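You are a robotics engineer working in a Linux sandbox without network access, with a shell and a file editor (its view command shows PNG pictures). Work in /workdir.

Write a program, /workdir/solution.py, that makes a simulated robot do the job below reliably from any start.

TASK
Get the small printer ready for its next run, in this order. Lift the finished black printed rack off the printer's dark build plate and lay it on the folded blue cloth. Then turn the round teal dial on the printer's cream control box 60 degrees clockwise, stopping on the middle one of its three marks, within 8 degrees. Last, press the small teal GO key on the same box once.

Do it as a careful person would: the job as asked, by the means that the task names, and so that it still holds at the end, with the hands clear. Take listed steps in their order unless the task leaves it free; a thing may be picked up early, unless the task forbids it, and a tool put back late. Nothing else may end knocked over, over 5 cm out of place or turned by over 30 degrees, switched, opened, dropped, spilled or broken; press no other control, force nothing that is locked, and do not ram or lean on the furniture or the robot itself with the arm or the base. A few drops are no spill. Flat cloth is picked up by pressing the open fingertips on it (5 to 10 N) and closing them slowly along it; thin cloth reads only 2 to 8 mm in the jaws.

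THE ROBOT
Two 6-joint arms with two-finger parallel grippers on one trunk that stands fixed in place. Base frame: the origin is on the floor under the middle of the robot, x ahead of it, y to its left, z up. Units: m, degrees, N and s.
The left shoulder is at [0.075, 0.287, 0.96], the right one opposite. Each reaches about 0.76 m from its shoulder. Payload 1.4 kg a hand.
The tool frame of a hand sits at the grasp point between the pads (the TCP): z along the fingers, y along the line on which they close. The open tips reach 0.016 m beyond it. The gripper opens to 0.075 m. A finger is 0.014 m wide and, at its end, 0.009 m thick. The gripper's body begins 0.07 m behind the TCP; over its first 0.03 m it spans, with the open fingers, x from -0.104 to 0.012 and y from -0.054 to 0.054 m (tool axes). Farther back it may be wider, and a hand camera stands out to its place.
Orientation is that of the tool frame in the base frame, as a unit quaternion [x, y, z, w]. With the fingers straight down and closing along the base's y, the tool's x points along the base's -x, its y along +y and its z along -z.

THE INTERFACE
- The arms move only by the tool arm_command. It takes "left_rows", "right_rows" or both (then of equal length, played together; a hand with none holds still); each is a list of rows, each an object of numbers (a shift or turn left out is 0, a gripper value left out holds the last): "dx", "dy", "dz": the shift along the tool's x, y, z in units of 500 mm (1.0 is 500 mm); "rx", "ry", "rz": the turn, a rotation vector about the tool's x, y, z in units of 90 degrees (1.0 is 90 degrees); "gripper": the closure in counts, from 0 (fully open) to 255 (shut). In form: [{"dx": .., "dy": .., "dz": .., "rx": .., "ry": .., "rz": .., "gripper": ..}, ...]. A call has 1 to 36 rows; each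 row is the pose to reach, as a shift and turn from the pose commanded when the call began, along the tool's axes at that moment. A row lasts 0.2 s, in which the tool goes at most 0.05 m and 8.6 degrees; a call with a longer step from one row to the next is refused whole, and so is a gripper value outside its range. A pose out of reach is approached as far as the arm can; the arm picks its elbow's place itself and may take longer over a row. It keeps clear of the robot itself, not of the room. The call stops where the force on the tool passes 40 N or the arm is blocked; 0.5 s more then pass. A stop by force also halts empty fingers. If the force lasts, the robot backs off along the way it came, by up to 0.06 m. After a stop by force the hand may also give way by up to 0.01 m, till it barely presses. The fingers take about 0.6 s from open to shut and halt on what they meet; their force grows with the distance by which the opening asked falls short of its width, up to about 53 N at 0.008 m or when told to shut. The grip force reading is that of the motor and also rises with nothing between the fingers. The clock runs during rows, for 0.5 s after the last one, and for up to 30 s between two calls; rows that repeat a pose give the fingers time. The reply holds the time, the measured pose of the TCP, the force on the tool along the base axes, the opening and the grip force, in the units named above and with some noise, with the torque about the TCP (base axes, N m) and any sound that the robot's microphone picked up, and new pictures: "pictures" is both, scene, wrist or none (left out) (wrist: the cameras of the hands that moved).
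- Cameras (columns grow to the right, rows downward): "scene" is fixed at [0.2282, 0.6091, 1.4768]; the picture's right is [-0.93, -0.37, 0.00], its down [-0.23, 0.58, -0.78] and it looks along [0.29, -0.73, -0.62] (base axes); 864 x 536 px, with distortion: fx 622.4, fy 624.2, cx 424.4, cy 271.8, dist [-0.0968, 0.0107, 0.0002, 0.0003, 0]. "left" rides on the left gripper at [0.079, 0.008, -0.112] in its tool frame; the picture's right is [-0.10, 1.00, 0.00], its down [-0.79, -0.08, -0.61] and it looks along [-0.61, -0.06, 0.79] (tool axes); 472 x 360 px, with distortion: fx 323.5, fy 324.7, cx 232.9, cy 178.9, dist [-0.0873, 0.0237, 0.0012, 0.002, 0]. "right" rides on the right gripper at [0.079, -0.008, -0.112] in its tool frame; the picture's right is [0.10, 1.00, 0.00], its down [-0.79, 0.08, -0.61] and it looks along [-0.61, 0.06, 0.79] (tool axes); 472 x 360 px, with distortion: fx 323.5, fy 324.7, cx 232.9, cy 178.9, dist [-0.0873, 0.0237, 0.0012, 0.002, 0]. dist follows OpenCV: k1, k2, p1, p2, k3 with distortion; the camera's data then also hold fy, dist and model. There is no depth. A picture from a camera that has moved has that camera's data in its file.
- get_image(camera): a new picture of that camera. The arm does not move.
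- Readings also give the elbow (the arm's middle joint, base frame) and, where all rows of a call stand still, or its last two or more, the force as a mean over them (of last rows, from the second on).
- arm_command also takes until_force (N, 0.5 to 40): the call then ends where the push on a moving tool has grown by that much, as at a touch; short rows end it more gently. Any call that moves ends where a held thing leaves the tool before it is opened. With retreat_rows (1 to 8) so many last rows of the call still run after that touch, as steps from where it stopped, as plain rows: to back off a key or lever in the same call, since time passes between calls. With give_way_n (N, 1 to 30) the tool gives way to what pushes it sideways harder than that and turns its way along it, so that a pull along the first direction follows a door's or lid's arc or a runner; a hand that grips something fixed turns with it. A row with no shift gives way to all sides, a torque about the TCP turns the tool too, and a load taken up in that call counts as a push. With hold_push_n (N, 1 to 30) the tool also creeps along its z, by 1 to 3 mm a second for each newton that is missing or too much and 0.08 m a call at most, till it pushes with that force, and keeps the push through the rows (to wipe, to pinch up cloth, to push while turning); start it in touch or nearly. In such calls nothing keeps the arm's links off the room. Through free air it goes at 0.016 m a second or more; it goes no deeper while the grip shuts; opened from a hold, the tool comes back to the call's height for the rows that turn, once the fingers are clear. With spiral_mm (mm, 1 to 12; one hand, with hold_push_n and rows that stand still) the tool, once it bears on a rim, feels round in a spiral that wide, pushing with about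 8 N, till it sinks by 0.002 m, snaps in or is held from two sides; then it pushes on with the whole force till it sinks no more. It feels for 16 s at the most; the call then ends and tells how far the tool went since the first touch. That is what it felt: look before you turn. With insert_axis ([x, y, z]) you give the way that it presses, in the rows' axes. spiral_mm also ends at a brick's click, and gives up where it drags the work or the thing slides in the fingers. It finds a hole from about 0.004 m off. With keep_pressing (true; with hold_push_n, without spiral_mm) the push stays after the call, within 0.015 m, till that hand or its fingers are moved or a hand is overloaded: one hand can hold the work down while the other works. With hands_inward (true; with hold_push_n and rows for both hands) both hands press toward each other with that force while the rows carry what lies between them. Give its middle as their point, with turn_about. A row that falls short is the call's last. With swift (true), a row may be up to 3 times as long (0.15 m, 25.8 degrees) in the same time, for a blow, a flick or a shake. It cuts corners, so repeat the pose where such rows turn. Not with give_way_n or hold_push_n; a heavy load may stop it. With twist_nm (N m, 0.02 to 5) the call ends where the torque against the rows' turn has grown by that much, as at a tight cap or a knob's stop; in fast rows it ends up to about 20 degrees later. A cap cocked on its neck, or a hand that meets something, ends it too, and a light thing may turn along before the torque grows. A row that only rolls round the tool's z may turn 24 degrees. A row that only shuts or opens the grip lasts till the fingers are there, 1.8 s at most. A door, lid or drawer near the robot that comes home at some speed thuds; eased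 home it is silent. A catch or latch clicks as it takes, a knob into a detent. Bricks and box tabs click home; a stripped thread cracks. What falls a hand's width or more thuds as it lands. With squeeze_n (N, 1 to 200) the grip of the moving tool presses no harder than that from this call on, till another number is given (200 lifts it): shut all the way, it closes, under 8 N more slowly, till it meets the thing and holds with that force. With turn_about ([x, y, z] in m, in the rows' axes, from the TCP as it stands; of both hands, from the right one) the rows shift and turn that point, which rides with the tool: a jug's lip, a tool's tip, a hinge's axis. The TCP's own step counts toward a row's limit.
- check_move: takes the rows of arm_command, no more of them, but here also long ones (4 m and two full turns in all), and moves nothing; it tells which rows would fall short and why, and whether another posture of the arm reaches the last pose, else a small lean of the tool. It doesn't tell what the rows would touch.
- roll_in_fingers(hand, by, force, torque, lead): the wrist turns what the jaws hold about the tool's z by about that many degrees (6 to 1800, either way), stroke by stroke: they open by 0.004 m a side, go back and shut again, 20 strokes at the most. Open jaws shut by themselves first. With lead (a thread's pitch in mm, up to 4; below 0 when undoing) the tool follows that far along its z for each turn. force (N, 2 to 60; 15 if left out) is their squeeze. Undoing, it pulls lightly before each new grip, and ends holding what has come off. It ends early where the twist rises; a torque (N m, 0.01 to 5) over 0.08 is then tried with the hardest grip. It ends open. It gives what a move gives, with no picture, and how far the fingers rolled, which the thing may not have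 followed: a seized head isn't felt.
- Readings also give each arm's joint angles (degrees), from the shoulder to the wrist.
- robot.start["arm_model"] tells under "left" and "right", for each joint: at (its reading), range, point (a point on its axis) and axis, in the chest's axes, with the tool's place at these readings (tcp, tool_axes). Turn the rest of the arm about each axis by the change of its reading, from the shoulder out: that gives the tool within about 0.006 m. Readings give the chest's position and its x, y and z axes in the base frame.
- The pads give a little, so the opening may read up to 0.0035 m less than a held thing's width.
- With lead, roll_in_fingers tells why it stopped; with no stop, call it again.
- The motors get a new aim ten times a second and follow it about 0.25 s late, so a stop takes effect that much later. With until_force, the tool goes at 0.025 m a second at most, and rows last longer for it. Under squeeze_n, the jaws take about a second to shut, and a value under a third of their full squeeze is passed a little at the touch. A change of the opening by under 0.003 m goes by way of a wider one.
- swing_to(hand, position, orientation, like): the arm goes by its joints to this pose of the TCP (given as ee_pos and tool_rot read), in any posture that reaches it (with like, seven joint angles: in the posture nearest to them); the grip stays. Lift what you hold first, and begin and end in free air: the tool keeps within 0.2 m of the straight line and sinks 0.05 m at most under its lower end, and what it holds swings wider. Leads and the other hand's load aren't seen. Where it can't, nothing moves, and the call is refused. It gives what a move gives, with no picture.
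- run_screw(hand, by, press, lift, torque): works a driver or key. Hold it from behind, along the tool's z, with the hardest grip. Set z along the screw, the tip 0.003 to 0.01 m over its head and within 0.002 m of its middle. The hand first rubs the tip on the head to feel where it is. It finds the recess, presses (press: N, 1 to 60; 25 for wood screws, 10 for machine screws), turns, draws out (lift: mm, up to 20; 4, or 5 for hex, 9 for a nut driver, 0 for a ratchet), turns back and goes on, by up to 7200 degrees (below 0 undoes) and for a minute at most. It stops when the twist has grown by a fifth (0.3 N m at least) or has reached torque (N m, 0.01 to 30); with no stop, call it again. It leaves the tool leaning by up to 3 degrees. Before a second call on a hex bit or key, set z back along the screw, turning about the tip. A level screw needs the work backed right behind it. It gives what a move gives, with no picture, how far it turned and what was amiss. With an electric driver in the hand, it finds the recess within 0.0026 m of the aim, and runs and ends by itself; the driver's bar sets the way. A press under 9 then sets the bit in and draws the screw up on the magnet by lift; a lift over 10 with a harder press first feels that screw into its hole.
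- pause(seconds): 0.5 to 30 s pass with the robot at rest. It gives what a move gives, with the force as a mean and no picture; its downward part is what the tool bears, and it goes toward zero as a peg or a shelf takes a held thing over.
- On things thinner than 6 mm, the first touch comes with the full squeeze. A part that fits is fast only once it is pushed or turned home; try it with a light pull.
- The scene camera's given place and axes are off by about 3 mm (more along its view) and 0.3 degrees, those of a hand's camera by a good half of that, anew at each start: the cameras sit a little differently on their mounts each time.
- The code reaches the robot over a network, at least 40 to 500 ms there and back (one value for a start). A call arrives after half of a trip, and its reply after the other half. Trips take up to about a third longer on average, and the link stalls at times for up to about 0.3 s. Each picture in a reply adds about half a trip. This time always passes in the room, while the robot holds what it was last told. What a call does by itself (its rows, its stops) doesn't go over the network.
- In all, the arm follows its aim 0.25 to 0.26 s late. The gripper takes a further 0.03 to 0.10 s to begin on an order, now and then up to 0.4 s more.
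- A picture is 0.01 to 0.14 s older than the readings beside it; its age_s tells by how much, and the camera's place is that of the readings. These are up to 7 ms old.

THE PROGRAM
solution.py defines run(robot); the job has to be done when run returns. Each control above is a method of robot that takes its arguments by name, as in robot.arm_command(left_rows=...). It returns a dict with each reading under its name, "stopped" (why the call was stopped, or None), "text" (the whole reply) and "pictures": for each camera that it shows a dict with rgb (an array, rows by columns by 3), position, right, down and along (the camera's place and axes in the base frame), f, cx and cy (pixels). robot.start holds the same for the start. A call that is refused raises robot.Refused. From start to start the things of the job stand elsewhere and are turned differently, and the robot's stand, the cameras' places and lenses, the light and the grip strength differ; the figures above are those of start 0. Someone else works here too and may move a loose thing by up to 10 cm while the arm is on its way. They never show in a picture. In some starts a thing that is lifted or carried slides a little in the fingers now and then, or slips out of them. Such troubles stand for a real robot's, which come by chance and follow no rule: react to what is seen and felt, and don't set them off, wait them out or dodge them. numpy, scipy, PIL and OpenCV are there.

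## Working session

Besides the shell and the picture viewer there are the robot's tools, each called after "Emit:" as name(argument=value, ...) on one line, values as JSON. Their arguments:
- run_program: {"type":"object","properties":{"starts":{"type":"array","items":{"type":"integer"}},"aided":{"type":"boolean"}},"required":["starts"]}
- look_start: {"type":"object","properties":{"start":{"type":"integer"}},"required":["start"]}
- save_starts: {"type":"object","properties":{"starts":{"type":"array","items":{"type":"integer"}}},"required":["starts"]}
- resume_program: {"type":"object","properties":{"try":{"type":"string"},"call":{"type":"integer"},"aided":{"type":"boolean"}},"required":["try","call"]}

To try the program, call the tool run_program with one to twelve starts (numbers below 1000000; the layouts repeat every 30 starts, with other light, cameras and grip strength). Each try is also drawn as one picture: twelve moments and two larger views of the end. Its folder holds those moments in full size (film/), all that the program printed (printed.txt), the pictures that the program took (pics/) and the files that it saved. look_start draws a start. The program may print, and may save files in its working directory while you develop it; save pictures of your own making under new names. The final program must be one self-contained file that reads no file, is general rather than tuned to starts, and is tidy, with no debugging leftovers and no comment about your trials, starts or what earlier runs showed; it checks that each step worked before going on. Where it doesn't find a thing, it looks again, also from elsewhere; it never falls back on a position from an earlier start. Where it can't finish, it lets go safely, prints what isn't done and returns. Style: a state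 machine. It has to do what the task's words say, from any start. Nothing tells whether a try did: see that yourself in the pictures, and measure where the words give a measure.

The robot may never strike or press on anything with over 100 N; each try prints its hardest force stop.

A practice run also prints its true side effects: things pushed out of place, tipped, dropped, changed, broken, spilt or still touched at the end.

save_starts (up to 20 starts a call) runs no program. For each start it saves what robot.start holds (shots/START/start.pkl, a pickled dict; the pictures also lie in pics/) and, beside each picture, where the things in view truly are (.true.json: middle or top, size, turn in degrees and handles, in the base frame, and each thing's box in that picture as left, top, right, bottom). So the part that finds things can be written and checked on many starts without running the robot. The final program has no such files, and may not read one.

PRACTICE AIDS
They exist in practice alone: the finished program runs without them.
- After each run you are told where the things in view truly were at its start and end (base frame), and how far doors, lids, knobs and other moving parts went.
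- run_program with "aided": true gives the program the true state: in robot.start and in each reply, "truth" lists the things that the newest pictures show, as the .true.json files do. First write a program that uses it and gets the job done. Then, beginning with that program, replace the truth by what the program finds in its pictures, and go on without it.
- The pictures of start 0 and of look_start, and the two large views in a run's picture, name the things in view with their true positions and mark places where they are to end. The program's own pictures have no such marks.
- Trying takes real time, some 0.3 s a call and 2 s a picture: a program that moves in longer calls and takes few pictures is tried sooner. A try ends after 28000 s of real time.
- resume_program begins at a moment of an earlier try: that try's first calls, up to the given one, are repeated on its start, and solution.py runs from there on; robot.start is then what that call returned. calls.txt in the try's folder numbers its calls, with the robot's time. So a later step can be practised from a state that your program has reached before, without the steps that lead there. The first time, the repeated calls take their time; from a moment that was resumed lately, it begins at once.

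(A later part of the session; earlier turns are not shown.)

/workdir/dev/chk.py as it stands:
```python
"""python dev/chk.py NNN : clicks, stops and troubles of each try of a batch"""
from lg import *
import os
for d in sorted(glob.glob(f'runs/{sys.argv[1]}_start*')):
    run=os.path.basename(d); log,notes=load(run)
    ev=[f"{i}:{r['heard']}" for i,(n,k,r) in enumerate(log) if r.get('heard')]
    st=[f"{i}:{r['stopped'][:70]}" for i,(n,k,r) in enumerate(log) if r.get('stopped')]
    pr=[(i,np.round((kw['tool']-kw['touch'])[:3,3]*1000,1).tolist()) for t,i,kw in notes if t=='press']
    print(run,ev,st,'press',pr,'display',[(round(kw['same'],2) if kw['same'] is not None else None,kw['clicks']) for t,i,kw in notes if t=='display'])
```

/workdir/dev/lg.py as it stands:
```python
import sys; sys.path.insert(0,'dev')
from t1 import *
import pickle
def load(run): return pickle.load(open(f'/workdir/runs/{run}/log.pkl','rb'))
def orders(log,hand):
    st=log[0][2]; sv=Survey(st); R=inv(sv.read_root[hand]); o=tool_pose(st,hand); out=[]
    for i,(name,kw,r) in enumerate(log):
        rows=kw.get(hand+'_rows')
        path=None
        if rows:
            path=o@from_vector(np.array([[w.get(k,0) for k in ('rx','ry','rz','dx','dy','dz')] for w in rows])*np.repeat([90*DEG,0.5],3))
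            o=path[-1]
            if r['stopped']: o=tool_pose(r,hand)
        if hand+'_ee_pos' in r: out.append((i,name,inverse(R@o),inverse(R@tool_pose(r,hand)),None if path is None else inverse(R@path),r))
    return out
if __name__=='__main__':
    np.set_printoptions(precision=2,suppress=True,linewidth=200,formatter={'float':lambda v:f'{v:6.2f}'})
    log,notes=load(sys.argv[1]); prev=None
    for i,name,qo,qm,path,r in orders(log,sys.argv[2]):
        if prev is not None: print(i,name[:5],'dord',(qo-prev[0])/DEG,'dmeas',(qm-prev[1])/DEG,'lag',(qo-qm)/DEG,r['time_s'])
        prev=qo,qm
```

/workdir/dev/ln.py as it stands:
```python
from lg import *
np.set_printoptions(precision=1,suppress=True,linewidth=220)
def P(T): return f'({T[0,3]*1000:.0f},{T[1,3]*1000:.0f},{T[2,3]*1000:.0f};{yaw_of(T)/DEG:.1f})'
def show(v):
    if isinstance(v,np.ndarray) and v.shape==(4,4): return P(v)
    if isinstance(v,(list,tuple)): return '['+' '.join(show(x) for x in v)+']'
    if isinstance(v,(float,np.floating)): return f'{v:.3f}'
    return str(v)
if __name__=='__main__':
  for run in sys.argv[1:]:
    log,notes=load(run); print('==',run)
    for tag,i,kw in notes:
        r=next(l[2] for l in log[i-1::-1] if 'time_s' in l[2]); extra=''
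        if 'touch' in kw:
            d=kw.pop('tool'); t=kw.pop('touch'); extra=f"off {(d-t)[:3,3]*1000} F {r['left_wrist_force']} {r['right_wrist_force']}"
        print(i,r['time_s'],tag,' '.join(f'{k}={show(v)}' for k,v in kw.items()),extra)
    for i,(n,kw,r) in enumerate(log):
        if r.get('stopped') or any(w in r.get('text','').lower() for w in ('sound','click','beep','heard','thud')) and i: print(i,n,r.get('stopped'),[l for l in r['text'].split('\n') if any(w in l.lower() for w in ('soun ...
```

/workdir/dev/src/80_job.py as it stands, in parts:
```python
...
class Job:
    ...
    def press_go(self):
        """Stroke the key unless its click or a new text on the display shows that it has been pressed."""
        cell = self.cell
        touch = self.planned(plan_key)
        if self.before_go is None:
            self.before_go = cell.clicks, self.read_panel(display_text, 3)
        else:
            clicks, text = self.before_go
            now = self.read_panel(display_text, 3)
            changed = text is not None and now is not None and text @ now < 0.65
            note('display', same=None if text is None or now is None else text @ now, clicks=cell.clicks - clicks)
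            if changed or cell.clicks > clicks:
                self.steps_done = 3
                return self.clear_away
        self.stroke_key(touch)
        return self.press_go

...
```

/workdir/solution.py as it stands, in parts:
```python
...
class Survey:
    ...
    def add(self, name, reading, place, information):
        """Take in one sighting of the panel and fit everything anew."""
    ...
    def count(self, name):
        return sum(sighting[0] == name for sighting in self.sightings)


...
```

Emit:
run_program(starts=[148,120,123,124,133,140,141,144])

```text
start 148: the program ran to its end; ended at 283 s after 139 calls; force stops 0; side effects: none; picture: runs/047_start148/film.png
truly, at the start (base frame, m): printed tool rack middle [0.675, -0.196, 0.86], turned 4.0 degrees; folded cleaning cloth middle [0.552, 0.284, 0.77], turned -110.0 degrees; small printer dial middle [0.565, 0.109, 0.803], turned to 0.0 degrees (shut 0.0, open 120.0); go key middle [0.556, 0.061, 0.794], slid to -0.0 (shut 0.0, open 0.002); large printer cord middle [0.64, -0.339, 0.717]; slate build plate middle [0.658, -0.111, 0.849], turned -90.0 degrees; small printer bed middle [0.657, -0.106, 0.837], slid to 0.0 (shut 0.0, open 0.17); small printer type key middle [0.586, 0.059, 0.805], slid to -0.0 (shut 0.0, open 0.002); large printer type key middle [0.703, -0.556, 0.813], slid to -0.0 (shut 0.0, open 0.002); home key middle [0.721, -0.556, 0.822], slid to -0.0 (shut 0.0, open 0.002)
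truly, at the end (base frame, m): printed tool rack middle [0.555, 0.29, 0.79], turned 48.0 degrees; folded cleaning cloth middle [0.552, 0.284, 0.77], turned -110.0 degrees; small printer dial middle [0.565, 0.109, 0.803], turned to 60.4 degrees (shut 0.0, open 120.0); go key middle [0.556, 0.061, 0.794], slid to -0.0 (shut 0.0, open 0.002)
truly, parts that move: small printer dial turns from 0 (shut) to 120 (open) degrees: 0 at the start, 0 to 60.4 on the way, 60.4 at the end; go key slides from 0 (shut) to 2 (open) mm: -0 at the start, -0 to 1.8 on the way, -0 at the end; small printer bed slides from 0 (shut) to 170 (open) mm: 0 at the start, 0 to 0 on the way, 0 at the end; small printer type key slides from 0 (shut) to 2 (open) mm: -0 at the start, -0 to -0 on the way, -0 at the end; large printer type key slides from 0 (shut) to 2 (open) mm: -0 at the start, -0 to -0 on the way, -0 at the end; home key slides from 0 (shut) to 2 (open) mm: -0 at the start, -0 to -0 on the way, -0 at the end; small printer head slides from -15 (shut) to 210 (open) mm: 0 at the start, 0 to 0 on the way, 0 at the end; small printer beam slides from -80 (shut) to 80 (open) mm: 0 at the start, 0 to 0 on the way, 0 at the end
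pick_rack: the rack is no longer where it was
The printer is ready.

start 120: the program ran to its end; ended at 190 s after 114 calls; force stops 0; side effects: none; picture: runs/047_start120/film.png
truly, at the start (base frame, m): printed tool rack middle [0.755, -0.063, 0.86], turned 45.0 degrees; folded cleaning cloth middle [0.454, 0.126, 0.77], turned -104.0 degrees; small printer dial middle [0.57, 0.017, 0.803], turned to 0.0 degrees (shut 0.0, open 120.0); go key middle [0.597, -0.023, 0.794], slid to -0.0 (shut 0.0, open 0.002); usb stick middle [0.403, 0.424, 0.764], turned -25.0 degrees; small printer feed tube middle [0.691, 0.157, 1.117]; small printer type key middle [0.62, -0.004, 0.805], slid to -0.0 (shut 0.0, open 0.002); crimson pla spool middle [0.59, 0.378, 0.81], turned -25.0 degrees; brass nozzle middle [0.454, 0.475, 0.769], turned -45.0 degrees
truly, at the end (base frame, m): printed tool rack middle [0.466, 0.124, 0.79], turned 31.0 degrees; folded cleaning cloth middle [0.454, 0.126, 0.77], turned -104.0 degrees; small printer dial middle [0.57, 0.017, 0.803], turned to 60.2 degrees (shut 0.0, open 120.0); go key middle [0.597, -0.023, 0.794], slid to -0.0 (shut 0.0, open 0.002); art brush middle [0.246, 0.571, 0.765], turned -43.0 degrees; marker pen middle [0.251, 0.605, 0.769], turned -48.0 degrees; printed enclosure middle [0.385, 0.555, 0.771], turned -45.0 degrees; printed plaque middle [0.302, 0.634, 0.767], turned -45.0 degrees; usb stick middle [0.403, 0.424, 0.764], turned -25.0 degrees; filler tin lid middle [0.165, 0.681, 0.762], turned -20.0 degrees; brass nozzle middle [0.454, 0.475, 0.769], turned -45.0 degrees; dryer dial middle [0.404, 0.634, 0.784], turned to 0.0 degrees (shut 0.0, open 120.0); filler tin middle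 [0.233, 0.707, 0.771], turned -45.0 degrees; dryer start key middle [0.365, 0.683, 0.786], slid to -0.0 (shut 0.0, open 0.002); nozzle dish middle [0.463, 0.484, 0.767], turned 45.0 degrees; brass nozzle middle [0.471, 0.492, 0.769], turned -45.0 degrees
truly, parts that move: small printer dial turns from 0 (shut) to 120 (open) degrees: 0 at the start, 0 to 60.4 on the way, 60.2 at the end; go key slides from 0 (shut) to 2 (open) mm: -0 at the start, -0 to 1.3 on the way, -0 at the end; small printer type key slides from 0 (shut) to 2 (open) mm: -0 at the start, -0 to -0 on the way, -0 at the end; dryer dial turns from 0 (shut) to 120 (open) degrees: 0 at the start, 0 to 0 on the way, 0 at the end; dryer start key slides from 0 (shut) to 2 (open) mm: -0 at the start, -0 to -0 on the way, -0 at the end; small printer bed slides from 0 (shut) to 170 (open) mm: 0 at the start, 0 to 0.1 on the way, 0.1 at the end; small printer head slides from -15 (shut) to 210 (open) mm: 0 at the start, 0 to 0 on the way, 0 at the end; small printer beam slides from -80 (shut) to 80 (open) mm: 0 at the start, 0 to 0 on the way, 0 at the end
The printer is ready.

start 123: the program ran to its end; ended at 185 s after 109 calls; force stops 0; side effects: none; picture: runs/047_start123/film.png
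truly, at the start (base frame, m): printed tool rack middle [0.684, -0.063, 0.86], turned 45.0 degrees; folded cleaning cloth middle [0.317, 0.23, 0.77], turned -46.0 degrees; small printer dial middle [0.499, 0.017, 0.803], turned to 0.0 degrees (shut 0.0, open 120.0); go key middle [0.527, -0.023, 0.794], slid to -0.0 (shut 0.0, open 0.002); small printer feed tube middle [0.62, 0.157, 1.117]; small printer type key middle [0.549, -0.004, 0.805], slid to -0.0 (shut 0.0, open 0.002); usb stick middle [0.332, 0.424, 0.764], turned -25.0 degrees; crimson pla spool middle [0.52, 0.378, 0.81], turned -25.0 degrees
truly, at the end (base frame, m): printed tool rack middle [0.32, 0.235, 0.79], turned 91.0 degrees; folded cleaning cloth middle [0.317, 0.23, 0.77], turned -46.0 degrees; small printer dial middle [0.499, 0.017, 0.803], turned to 59.3 degrees (shut 0.0, open 120.0); go key middle [0.527, -0.023, 0.794], slid to -0.0 (shut 0.0, open 0.002); usb stick middle [0.332, 0.424, 0.764], turned -25.0 degrees; art brush middle [0.175, 0.571, 0.765], turned -43.0 degrees; printed enclosure middle [0.315, 0.555, 0.771], turned -45.0 degrees; marker pen middle [0.18, 0.605, 0.769], turned -48.0 degrees; nozzle dish middle [0.392, 0.484, 0.767], turned 45.0 degrees; printed plaque middle [0.231, 0.634, 0.767], turned -45.0 degrees; dryer dial middle [0.334, 0.634, 0.784], turned to 0.0 degrees (shut 0.0, open 120.0); dryer start key middle [0.294, 0.683, 0.786], slid to -0.0 (shut 0.0, open 0.002); printed sensor case middle [0.438, 0.559, 0.768], turned -54.0 degrees; filler tin middle [0.163, 0.707, 0.771], turned -45.0 degrees; filler tin lid middle [0.094, 0.681, 0.762], turned -20.0 degrees; crimson pla spool middle [0.52, 0.378, 0.81], turned -25.0 degrees
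truly, parts that move: small printer dial turns from 0 (shut) to 120 (open) degrees: 0 at the start, 0 to 59.3 on the way, 59.3 at the end; go key slides from 0 (shut) to 2 (open) mm: -0 at the start, -0 to 2 on the way, -0 at the end; small printer type key slides from 0 (shut) to 2 (open) mm: -0 at the start, -0 to -0 on the way, -0 at the end; dryer dial turns from 0 (shut) to 120 (open) degrees: 0 at the start, 0 to 0 on the way, 0 at the end; dryer start key slides from 0 (shut) to 2 (open) mm: -0 at the start, -0 to -0 on the way, -0 at the end; small printer head slides from -15 (shut) to 210 (open) mm: 0 at the start, 0 to 0 on the way, 0 at the end; small printer power switch turns from -12 (shut) to 12 (open) degrees: 12 at the start, 12 to 12 on the way, 12 at the end; small printer bed slides from 0 (shut) to 170 (open) mm: 0 at the start, 0 to 0 on the way, 0 at the end
The printer is ready.

start 124: the program ran to its end; ended at 184 s after 115 calls; force stops 0; side effects: none; picture: runs/047_start124/film.png
truly, at the start (base frame, m): printed tool rack middle [0.755, -0.134, 0.86], turned 45.0 degrees; folded cleaning cloth middle [0.404, 0.096, 0.77], turned -49.0 degrees; small printer dial middle [0.57, -0.053, 0.803], turned to 0.0 degrees (shut 0.0, open 120.0); go key middle [0.597, -0.094, 0.794], slid to -0.0 (shut 0.0, open 0.002); usb stick middle [0.403, 0.354, 0.764], turned -25.0 degrees; small printer type key middle [0.62, -0.074, 0.805], slid to -0.0 (shut 0.0, open 0.002); small printer feed tube middle [0.691, 0.087, 1.117]
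truly, at the end (base frame, m): printed tool rack middle [0.42, 0.103, 0.79], turned 75.0 degrees; folded cleaning cloth middle [0.404, 0.096, 0.77], turned -49.0 degrees; small printer dial middle [0.57, -0.053, 0.803], turned to 59.9 degrees (shut 0.0, open 120.0); go key middle [0.597, -0.094, 0.794], slid to -0.0 (shut 0.0, open 0.002); art brush middle [0.246, 0.501, 0.765], turned -43.0 degrees; marker pen middle [0.251, 0.534, 0.769], turned -48.0 degrees; printed plaque middle [0.302, 0.564, 0.767], turned -45.0 degrees; printed enclosure middle [0.385, 0.485, 0.771], turned -45.0 degrees; filler tin lid middle [0.165, 0.61, 0.762], turned -20.0 degrees; filler tin middle [0.233, 0.636, 0.771], turned -45.0 degrees; dryer start key middle [0.365, 0.612, 0.786], slid to -0.0 (shut 0.0, open 0.002); dryer dial middle [0.404, 0.563, 0.784], turned to 0.0 degrees (shut 0.0, open 120.0); bench scale tare button middle [0.109, 0.668, 0.779], slid to -0.0 (shut 0.0, open 0.002); usb stick middle [0.403, 0.354, 0.764], turned -25.0 degrees; nozzle dish middle [0.463, 0.414, 0.767], turned 45.0 degrees; dryer lid middle [0.442, 0.712, 0.884], turned to -0.0 degrees (shut 0.0, open 95.0)
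truly, parts that move: small printer dial turns from 0 (shut) to 120 (open) degrees: 0 at the start, 0 to 59.9 on the way, 59.9 at the end; go key slides from 0 (shut) to 2 (open) mm: -0 at the start, -0 to 1.8 on the way, -0 at the end; small printer type key slides from 0 (shut) to 2 (open) mm: -0 at the start, -0 to -0 on the way, -0 at the end; dryer start key slides from 0 (shut) to 2 (open) mm: -0 at the start, -0 to -0 on the way, -0 at the end; dryer dial turns from 0 (shut) to 120 (open) degrees: 0 at the start, 0 to 0 on the way, 0 at the end; bench scale tare button slides from 0 (shut) to 2 (open) mm: -0 at the start, -0 to -0 on the way, -0 at the end; dryer lid turns from 0 (shut) to 95 (open) degrees: -0 at the start, -0 to -0 on the way, -0 at the end; small printer head slides from -15 (shut) to 210 (open) mm: 0 at the start, 0 to 0 on the way, 0 at the end
The printer is ready.

start 133: the program ran to its end; ended at 379 s after 173 calls; force stops 0; side effects: none; picture: runs/047_start133/film.png
truly, at the start (base frame, m): printed tool rack middle [0.657, -0.185, 0.86], turned -43.0 degrees; folded cleaning cloth middle [0.355, 0.064, 0.77], turned -154.0 degrees; small printer dial middle [0.5, -0.053, 0.803], turned to 0.0 degrees (shut 0.0, open 120.0); go key middle [0.527, -0.094, 0.794], slid to -0.0 (shut 0.0, open 0.002); usb stick middle [0.332, 0.354, 0.764], turned -25.0 degrees; brass nozzle middle [0.383, 0.405, 0.769], turned -45.0 degrees; nozzle dish middle [0.392, 0.414, 0.767], turned 45.0 degrees; brass nozzle middle [0.4, 0.422, 0.769], turned -45.0 degrees; crimson pla spool middle [0.52, 0.308, 0.81], turned -25.0 degrees; printed enclosure middle [0.314, 0.484, 0.771], turned -45.0 degrees; printed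 sensor case middle [0.438, 0.488, 0.768], turned -54.0 degrees; dryer dial middle [0.334, 0.563, 0.784], turned to 0.0 degrees (shut 0.0, open 120.0); small printer type key middle [0.549, -0.074, 0.805], slid to -0.0 (shut 0.0, open 0.002); glue stick middle [0.463, 0.569, 0.808], turned -45.0 degrees; small printer feed tube middle [0.62, 0.087, 1.117]
truly, at the end (base frame, m): printed tool rack middle [0.364, 0.068, 0.79], turned 70.0 degrees; folded cleaning cloth middle [0.355, 0.064, 0.77], turned -154.0 degrees; small printer dial middle [0.5, -0.053, 0.803], turned to 59.7 degrees (shut 0.0, open 120.0); go key middle [0.527, -0.094, 0.794], slid to -0.0 (shut 0.0, open 0.002)
truly, parts that move: small printer dial turns from 0 (shut) to 120 (open) degrees: 0 at the start, 0 to 59.8 on the way, 59.7 at the end; go key slides from 0 (shut) to 2 (open) mm: -0 at the start, -0 to 2 on the way, -0 at the end; dryer dial turns from 0 (shut) to 120 (open) degrees: 0 at the start, 0 to 0 on the way, 0 at the end; small printer type key slides from 0 (shut) to 2 (open) mm: -0 at the start, -0 to -0 on the way, -0 at the end; small printer bed slides from 0 (shut) to 170 (open) mm: 0 at the start, 0 to 0.2 on the way, 0.2 at the end; small printer power switch turns from -12 (shut) to 12 (open) degrees: 12 at the start, 12 to 12 on the way, 12 at the end; small printer head slides from -15 (shut) to 210 (open) mm: 0 at the start, 0 to 0 on the way, 0 at the end; small printer beam slides from -80 (shut) to 80 (open) mm: 0 at the start, 0 to 0 on the way, 0 at the end
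lay_rack: the right arm was stopped: stopped in row 14 (right hand): the held thing left the tool; the commanded pose is now the measured one
The printer is ready.

start 140: the program ran to its end; ended at 191 s after 117 calls; force stops 0; side effects: none; picture: runs/047_start140/film.png
truly, at the start (base frame, m): printed tool rack middle [0.719, -0.028, 0.86], turned 45.0 degrees; folded cleaning cloth middle [0.406, 0.168, 0.77], turned 145.0 degrees; small printer dial middle [0.535, 0.053, 0.803], turned to 0.0 degrees (shut 0.0, open 120.0); go key middle [0.562, 0.012, 0.794], slid to -0.0 (shut 0.0, open 0.002); small printer feed tube middle [0.655, 0.193, 1.117]; small printer type key middle [0.585, 0.032, 0.805], slid to -0.0 (shut 0.0, open 0.002); usb stick middle [0.368, 0.46, 0.764], turned -25.0 degrees; crimson pla spool middle [0.555, 0.414, 0.81], turned -25.0 degrees
truly, at the end (base frame, m): printed tool rack middle [0.416, 0.171, 0.79], turned 20.0 degrees; folded cleaning cloth middle [0.406, 0.168, 0.77], turned 145.0 degrees; small printer dial middle [0.535, 0.053, 0.803], turned to 59.2 degrees (shut 0.0, open 120.0); go key middle [0.562, 0.012, 0.794], slid to -0.0 (shut 0.0, open 0.002); usb stick middle [0.368, 0.46, 0.764], turned -25.0 degrees; art brush middle [0.21, 0.607, 0.765], turned -43.0 degrees; printed enclosure middle [0.35, 0.591, 0.771], turned -45.0 degrees; marker pen middle [0.215, 0.64, 0.769], turned -48.0 degrees; nozzle dish middle [0.428, 0.52, 0.767], turned 45.0 degrees; printed plaque middle [0.266, 0.67, 0.767], turned -45.0 degrees; dryer dial middle [0.369, 0.669, 0.784], turned to 0.0 degrees (shut 0.0, open 120.0); filler tin lid middle [0.129, 0.716, 0.762], turned -20.0 degrees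; printed sensor case middle [0.474, 0.594, 0.768], turned -54.0 degrees; filler tin middle [0.198, 0.743, 0.771], turned -45.0 degrees; crimson pla spool middle [0.555, 0.414, 0.81], turned -25.0 degrees; glue stick middle [0.498, 0.675, 0.808], turned -45.0 degrees
truly, parts that move: small printer dial turns from 0 (shut) to 120 (open) degrees: 0 at the start, 0 to 59.2 on the way, 59.2 at the end; go key slides from 0 (shut) to 2 (open) mm: -0 at the start, -0 to 1.7 on the way, -0 at the end; small printer type key slides from 0 (shut) to 2 (open) mm: -0 at the start, -0 to -0 on the way, -0 at the end; dryer dial turns from 0 (shut) to 120 (open) degrees: 0 at the start, 0 to 0 on the way, 0 at the end; small printer bed slides from 0 (shut) to 170 (open) mm: 0 at the start, 0 to 0.1 on the way, 0.1 at the end; small printer head slides from -15 (shut) to 210 (open) mm: 0 at the start, 0 to 0 on the way, 0 at the end; small printer power switch turns from -12 (shut) to 12 (open) degrees: 12 at the start, 12 to 12 on the way, 12 at the end; small printer beam slides from -80 (shut) to 80 (open) mm: 0 at the start, 0 to 0 on the way, 0 at the end
The printer is ready.

start 141: the program ran to its end; ended at 183 s after 102 calls; force stops 0; side effects: none; picture: runs/047_start141/film.png
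truly, at the start (base frame, m): printed tool rack middle [0.719, -0.169, 0.86], turned 45.0 degrees; folded cleaning cloth middle [0.443, 0.036, 0.77], turned -152.0 degrees; small printer dial middle [0.535, -0.089, 0.803], turned to 0.0 degrees (shut 0.0, open 120.0); go key middle [0.562, -0.129, 0.794], slid to -0.0 (shut 0.0, open 0.002); usb stick middle [0.368, 0.318, 0.764], turned -25.0 degrees; small printer type key middle [0.585, -0.109, 0.805], slid to -0.0 (shut 0.0, open 0.002); small printer feed tube middle [0.655, 0.052, 1.117]; crimson pla spool middle [0.555, 0.272, 0.81], turned -25.0 degrees; brass nozzle middle [0.418, 0.369, 0.769], turned -45.0 degrees; nozzle dish middle [0.428, 0.378, 0.767], turned 45.0 degrees; brass nozzle middle [0.435, 0.386, 0.769], turned -45.0 degrees
truly, at the end (base frame, m): printed tool rack middle [0.452, 0.037, 0.79], turned 53.0 degrees; folded cleaning cloth middle [0.442, 0.036, 0.77], turned -152.0 degrees; small printer dial middle [0.535, -0.089, 0.803], turned to 58.8 degrees (shut 0.0, open 120.0); go key middle [0.562, -0.129, 0.794], slid to -0.0 (shut 0.0, open 0.002); marker pen middle [0.215, 0.499, 0.769], turned -48.0 degrees; art brush middle [0.211, 0.465, 0.765], turned -43.0 degrees; printed plaque middle [0.266, 0.528, 0.767], turned -45.0 degrees; printed enclosure middle [0.35, 0.449, 0.771], turned -45.0 degrees; dryer start key middle [0.329, 0.577, 0.786], slid to -0.0 (shut 0.0, open 0.002); dryer dial middle [0.369, 0.528, 0.784], turned to 0.0 degrees (shut 0.0, open 120.0); filler tin middle [0.198, 0.601, 0.771], turned -45.0 degrees; filler tin lid middle [0.129, 0.575, 0.762], turned -20.0 degrees; usb stick middle [0.368, 0.318, 0.764], turned -25.0 degrees; dryer lid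 middle [0.407, 0.676, 0.884], turned to -0.0 degrees (shut 0.0, open 95.0); brass nozzle middle [0.418, 0.369, 0.769], turned -45.0 degrees; bench scale tare button middle [0.073, 0.632, 0.779], slid to -0.0 (shut 0.0, open 0.002)
truly, parts that move: small printer dial turns from 0 (shut) to 120 (open) degrees: 0 at the start, 0 to 58.8 on the way, 58.8 at the end; go key slides from 0 (shut) to 2 (open) mm: -0 at the start, -0 to 1.6 on the way, -0 at the end; small printer type key slides from 0 (shut) to 2 (open) mm: -0 at the start, -0 to -0 on the way, -0 at the end; dryer start key slides from 0 (shut) to 2 (open) mm: -0 at the start, -0 to -0 on the way, -0 at the end; dryer dial turns from 0 (shut) to 120 (open) degrees: 0 at the start, 0 to 0 on the way, 0 at the end; dryer lid turns from 0 (shut) to 95 (open) degrees: -0 at the start, -0 to -0 on the way, -0 at the end; small printer head slides from -15 (shut) to 210 (open) mm: 0 at the start, 0 to 0 on the way, 0 at the end; small printer bed slides from 0 (shut) to 170 (open) mm: 0 at the start, 0 to 0 on the way, 0 at the end
The printer is ready.

start 144: the program ran to its end; ended at 291 s after 142 calls; force stops 0; side effects: none; picture: runs/047_start144/film.png
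truly, at the start (base frame, m): printed tool rack middle [0.719, -0.028, 0.86], turned 45.0 degrees; folded cleaning cloth middle [0.31, 0.284, 0.77], turned 19.0 degrees; small printer dial middle [0.535, 0.053, 0.803], turned to 0.0 degrees (shut 0.0, open 120.0); go key middle [0.562, 0.012, 0.794], slid to -0.0 (shut 0.0, open 0.002); small printer type key middle [0.585, 0.032, 0.805], slid to -0.0 (shut 0.0, open 0.002); small printer feed tube middle [0.655, 0.193, 1.117]
truly, at the end (base frame, m): printed tool rack middle [0.308, 0.288, 0.79], turned 66.0 degrees; folded cleaning cloth middle [0.31, 0.284, 0.77], turned 19.0 degrees; small printer dial middle [0.535, 0.053, 0.803], turned to 59.5 degrees (shut 0.0, open 120.0); go key middle [0.562, 0.012, 0.794], slid to -0.0 (shut 0.0, open 0.002); usb stick middle [0.368, 0.46, 0.764], turned -25.0 degrees; art brush middle [0.211, 0.607, 0.765], turned -43.0 degrees; printed enclosure middle [0.35, 0.59, 0.771], turned -45.0 degrees; marker pen middle [0.216, 0.64, 0.769], turned -48.0 degrees; nozzle dish middle [0.428, 0.52, 0.767], turned 45.0 degrees; printed plaque middle [0.267, 0.67, 0.767], turned -45.0 degrees; dryer dial middle [0.369, 0.669, 0.784], turned to 0.0 degrees (shut 0.0, open 120.0); dryer start key middle [0.33, 0.718, 0.786], slid to -0.0 (shut 0.0, open 0.002); filler tin lid middle [0.129, 0.716, 0.762], turned -20.0 degrees; filler tin middle [0.198, 0.742, 0.771], turned -45.0 degrees; printed sensor case middle [0.474, 0.594, 0.768], turned -54.0 degrees; crimson pla spool middle [0.555, 0.414, 0.81], turned -25.0 degrees
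truly, parts that move: small printer dial turns from 0 (shut) to 120 (open) degrees: 0 at the start, 0 to 59.5 on the way, 59.5 at the end; go key slides from 0 (shut) to 2 (open) mm: -0 at the start, -0 to 2 on the way, -0 at the end; small printer type key slides from 0 (shut) to 2 (open) mm: -0 at the start, -0 to -0 on the way, -0 at the end; dryer dial turns from 0 (shut) to 120 (open) degrees: 0 at the start, 0 to 0 on the way, 0 at the end; dryer start key slides from 0 (shut) to 2 (open) mm: -0 at the start, -0 to -0 on the way, -0 at the end; small printer power switch turns from -12 (shut) to 12 (open) degrees: 12 at the start, 12 to 12 on the way, 12 at the end; small printer head slides from -15 (shut) to 210 (open) mm: 0 at the start, 0 to 0 on the way, 0 at the end; small printer bed slides from 0 (shut) to 170 (open) mm: 0 at the start, 0 to 0 on the way, 0 at the end
pick_rack: the rack is no longer where it was
The printer is ready.
```

```bash
cd /workdir; python dev/chk.py 047; python dev/ln.py 047_start148 047_start133 047_start144 | grep -vE "panel|pointer|arm_command None" | cut -c1-170
```

```text
047_start120 ['75:click', '104:click'] [] press [(105, [1.8, -0.6, 1.6])] display [(np.float32(0.3), 1)]
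047_start123 ['78:click', '99:click'] [] press [(100, [6.8, -1.3, 2.4])] display [(np.float32(0.28), 1)]
047_start124 ['79:click', '108:click'] [] press [(109, [2.7, -2.2, -0.1])] display [(np.float32(0.3), 1)]
047_start133 ['141:click', '166:click'] ['76:stopped in row 14 (right hand): the held thing left the tool; the comm'] press [(167, [2.5, -1.0, -1.5])] display [(np.float32(0.27), 1)]
047_start140 ['88:click', '110:click'] [] press [(111, [1.7, -0.7, 1.7])] display [(np.float32(0.29), 1)]
047_start141 ['73:click', '95:click'] [] press [(96, [1.8, -1.3, -0.7])] display [(np.float32(0.25), 1)]
047_start144 ['113:click', '132:click'] [] press [(133, [5.4, -0.1, 1.5])] display [(np.float32(0.28), 1)]
047_start148 ['104:click', '132:click'] [] press [(133, [3.1, 2.4, 0.4])] display [(np.float32(0.27), 1)]
== 047_start148
20 40.5 cloth cloth=(-60,188,780;69.0) match=0.008 
23 45.5 cloth cloth=(-16,172,780;69.0) match=0.839 
25 47.6 racks fits=[[(216,-111,850;154.6) 0.124] [(195,-112,850;-179.8) 0.099]] 
28 54.3 racks fits=[[(-18,-226,850;89.7) 0.407] [(166,-61,760;-0.8) 0.365]] 
32 70.1 racks fits=[[(108,-308,850;3.6) 0.577] [(97,-273,850;-176.5) 0.292]] 
35 78.4 racks fits=[[(108,-308,850;3.9) 0.640] [(108,-308,850;3.9) 0.638]] 
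35 78.4 options scores=[0.790] 
45 95.6 racks fits=[[(217,-112,850;154.9) 0.131] [(213,-119,850;163.3) 0.099]] 
45 95.6 hover rack=(108,-308,850;3.9) seen=(102,-309,850;2.9) fit=0.345 own=0.345 
45 95.6 trouble text=the rack is no longer where it was 
51 106.1 cloth cloth=(-60,188,780;69.0) match=0.009 
54 114.0 cloth cloth=(-18,174,780;69.0) match=0.827 
56 116.3 racks fits=[[(216,-113,850;155.5) 0.133] [(196,-113,850;-179.7) 0.078]] 
59 123.4 racks fits=[[(110,-308,850;3.5) 0.778] [(76,-310,850;3.5) 0.748]] 
62 130.9 racks fits=[[(107,-308,850;3.9) 0.713] [(107,-308,850;3.8) 0.711]] 
62 130.9 options scores=[0.843] 
69 148.9 down height=-0.003 
70 150.9 shut opening=0.063 grip=(-48,-0,14;180.0) off [ 0.3 -1.6 -0.7] F [-0.2, 0.3, -0.5] [0.0, 0.2, 1.7]
77 163.8 overcloth here=0.424 best=(-22,174,780;66.0) there=0.424 opening=0.063 
83 174.4 down height=0.005 opening=0.063 
90 186.6 laid fit=0.954 rack=(-10,183,780;47.9) cloth=(-18,178,780;69.0) 
103 213.7 down height=-0.000 
104 215.2 shut opening=0.033 off [ 1.9  1.5 -0.1] F [-0.5, -1.0, -0.1] [1.0, -0.4, 2.7]
133 265.6 press bearing=0.003 off [3.1 2.4 0.4] F [-0.2, 0.7, -0.1] [4.3, 4.1, 1.8]
138 273.9 display same=0.268 clicks=1 
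== 047_start133
19 31.4 cloth cloth=(-54,184,780;0.0) match=0.211 
22 36.0 cloth cloth=(-26,188,780;69.0) match=0.794 
24 37.7 racks fits=[[(14,-208,850;-87.6) 0.732] [(-15,-207,850;89.7) 0.416]] 
27 43.5 racks fits=[[(14,-207,850;-87.8) 0.727] [(14,-207,850;-87.8) 0.727]] 
31 54.8 racks fits=[[(14,-206,850;-87.8) 0.747] [(14,-207,850;-87.7) 0.746]] 
31 54.8 options scores=[1.449] 
51 103.4 cloth cloth=(-60,194,780;72.0) match=0.094 
54 107.5 cloth cloth=(-22,184,780;75.0) match=0.787 
56 109.3 racks fits=[[(17,-206,850;-87.4) 0.737] [(-12,-205,850;89.7) 0.401]] 
59 115.4 racks fits=[[(17,-206,850;-87.9) 0.797] [(18,-206,850;-87.7) 0.796]] 
63 128.5 racks fits=[[(17,-206,850;-87.8) 0.802] [(17,-207,850;-87.9) 0.802]] 
63 128.5 options scores=[1.445] 
72 150.0 racks fits=[[(18,-205,850;-88.5) 0.457] [(75,-329,850;90.2) 0.195]] 
72 150.0 hover rack=(17,-206,850;-87.8) seen=(18,-205,850;-88.5) fit=0.457 own=0.299 
74 155.3 down height=-0.001 
75 157.0 shut opening=0.062 grip=(-8,-0,14;-180.0) off [1.4 0.8 1.4] F [0.3, -0.2, 1.2] [-5.0, -2.5, 0.6]
77 162.7 trouble text=the right arm was stopped: stopped in row 14 (right hand): the held thing left the tool; the commanded pose is now the measured one 
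81 166.9 cloth cloth=(-20,180,780;69.0) match=0.614 
84 173.7 cloth cloth=(-22,180,780;69.0) match=0.858 
86 175.3 racks fits=[[(40,-170,850;-62.2) 0.452] [(-12,-260,850;90.1) 0.409]] 
89 184.1 racks fits=[[(38,-170,850;-63.6) 0.660] [(38,-170,850;-63.6) 0.660]] 
93 213.8 racks fits=[[(38,-170,850;-63.5) 0.615] [(38,-170,850;-63.5) 0.615]] 
93 213.8 options scores=[1.462] 
106 260.9 racks fits=[[(-13,-260,850;90.4) 0.435] [(-62,425,760;44.6) 0.387]] 
106 260.9 hover rack=(38,-170,850;-63.5) seen=(41,-176,850;-63.6) fit=0.677 own=0.677 
109 269.7 down height=-0.001 
110 271.0 shut opening=0.062 grip=(-8,-0,16;-180.0) off [ 1.4 -1.5  1. ] F [0.5, -0.2, -0.1] [-6.6, -3.5, 1.6]
117 283.6 overcloth here=0.412 best=(-26,182,780;72.0) there=0.414 opening=0.062 
123 291.9 down height=-0.000 opening=0.062 
130 303.2 laid fit=0.674 rack=(-11,182,780;24.9) cloth=(-26,182,780;72.0) 
140 323.2 down height=-0.002 
141 324.5 shut opening=0.033 off [ 1.6 -0.5 -1.9] F [-0.4, -0.8, 0.1] [-1.9, -2.1, 2.7]
167 365.8 press bearing=0.012 off [ 2.5 -1.  -1.5] F [0.3, -1.3, 0.3] [-1.7, -0.5, 4.6]
172 371.6 display same=0.267 clicks=1 
76 arm_command stopped in row 14 (right hand): the held thing left the tool; the commanded pose is now the measured one []
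== 047_start144
19 36.5 cloth cloth=(-4,318,780;63.0) match=0.084 
22 41.4 cloth cloth=(-4,322,780;63.0) match=0.367 
26 52.7 cloth cloth=(0,322,780;63.0) match=0.891 
28 54.9 racks fits=[[(71,-188,850;-0.1) 0.952] [(69,-152,850;-179.9) 0.312]] 
31 61.7 racks fits=[[(71,-189,850;-0.4) 0.742] [(71,-189,850;-0.4) 0.742]] 
35 74.1 racks fits=[[(71,-189,850;-0.2) 0.710] [(71,-189,850;-0.3) 0.709]] 
35 74.1 options scores=[1.393] 
43 92.9 racks fits=[[(72,-187,850;0.5) 0.323] [(204,-319,850;-0.0) 0.322]] 
43 92.9 hover rack=(71,-189,850;-0.2) seen=(87,-191,850;-1.1) fit=0.591 own=0.591 
43 92.9 trouble text=the rack is no longer where it was 
49 103.4 cloth cloth=(-4,318,780;63.0) match=0.354 
52 111.0 cloth cloth=(2,326,780;66.0) match=0.867 
54 113.3 racks fits=[[(71,-188,850;-0.1) 0.955] [(69,-152,850;-179.9) 0.326]] 
57 120.4 racks fits=[[(72,-187,850;-0.4) 0.843] [(72,-187,850;-0.3) 0.842]] 
61 132.8 racks fits=[[(72,-187,850;-0.2) 0.806] [(73,-187,850;-0.2) 0.806]] 
61 132.8 options scores=[1.393] 
69 154.5 down height=0.001 
70 156.0 shut opening=0.062 grip=(-24,-0,13;-180.0) off [ 2.4 -1.8  2.8] F [0.5, 0.3, 0.0] [-0.1, -1.1, 2.8]
78 170.3 overcloth here=0.618 best=(0,318,780;69.0) there=0.656 opening=0.062 
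82 178.1 down height=0.007 opening=0.062 
89 191.2 laid fit=0.931 rack=(5,327,780;21.2) cloth=(-2,320,780;66.0) 
110 227.2 down height=0.000 
111 228.7 shut opening=0.033 off [ 3.8 -1.8 -0.9] F [-0.1, 0.6, 0.3] [0.9, -1.5, 2.1]
133 270.0 press bearing=0.017 off [ 5.4 -0.1  1.5] F [0.4, -0.1, 1.1] [-3.3, -2.3, 4.9]
141 282.6 display same=0.281 clicks=1 
```

```bash
cd /workdir; python - <<'E'
p='dev/src/80_job.py'; s=open(p).read()
def rep(a,b):
    global s
    assert s.count(a)==1,(a,s.count(a))
    s=s.replace(a,b)
rep("""            if changed or cell.clicks > clicks:
                self.steps_done = 3
""","""            if cell.clicks > clicks + 1:
                print("press_go: the key clicked more than once")
            if changed or cell.clicks > clicks:
                self.steps_done = 3
""")
open(p,'w').write(s)
E
sh dev/final.sh; awk 'length>120{print FILENAME": "FNR": "length}' solution.py; grep -nE "note\(|open\(|pickle|truth|trial|start [0-9]|layout|debug|TODO" solution.py; wc -l solution.py; python - <<'E'
import ast,re,collections
src=open('/workdir/solution.py').read(); t=ast.parse(src)
defs=set()
for n in ast.walk(t):
    if isinstance(n,(ast.FunctionDef,ast.ClassDef)): defs.add(n.name)
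    if isinstance(n,ast.Name) and isinstance(n.ctx,ast.Store): defs.add(n.id)
    if isinstance(n,ast.Attribute) and isinstance(n.ctx,ast.Store): defs.add(n.attr)
    if isinstance(n,ast.alias): defs.add(n.asname or n.name)
used={n.id for n in ast.walk(t) if isinstance(n,ast.Name) and isinstance(n.ctx,ast.Load)}|{n.attr for n in ast.walk(t) if isinstance(n,ast.Attribute) and isinstance(n.ctx,ast.Load)}
print('never used:',sorted(defs-used))
for f in ast.walk(t):
    if isinstance(f,ast.FunctionDef):
        st={n.id for n in ast.walk(f) if isinstance(n,ast.Name) and isinstance(n.ctx,ast.Store)}|{a.arg for a in f.args.args}
        ld={n.id for n in ast.walk(f) if isinstance(n,ast.Name) and isinstance(n.ctx,ast.Load)}
        if st-ld-{'_','self'}: print(f.name,st-ld-{'_','self'})
E
python - <<'E'
import sys,glob,os; sys.path.insert(0,'/workdir/dev'); os.chdir('/workdir')
from lg import *
for d in sorted(glob.glob('runs/0[234]*_start*')):
    run=os.path.basename(d)
    if int(run[:3])<20 or not os.path.exists(d+'/log.pkl'): continue
    log,notes=load(run)
    n=sum('left the tool' in str(r.get('stopped')) for _,_,r in log)
    if n: print(run,n,'injected' if any(t=='inject' for t,_,_ in notes) else '', open(d+'/printed.txt').read().strip().split('\n')[-1][:80])
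E
```

```text
1676 solution.py
never used: ['_', '__init__']
020_start28 1  The printer is ready.
022_start44 1  None 0.0156
023_start44 1  None 0.0
028_start55 1  The printer is ready.
028_start58 1  The printer is ready.
029_start26 1  The printer is ready.
031_start23 1  The printer is ready.
034_start75 1  The printer is ready.
034_start77 1  The printer is ready.
038_start19 1 injected Not done: lay the rack on the cloth; turn the dial to its middle mark; press GO
040_start92 1  The printer is ready.
047_start133 1  The printer is ready.
```

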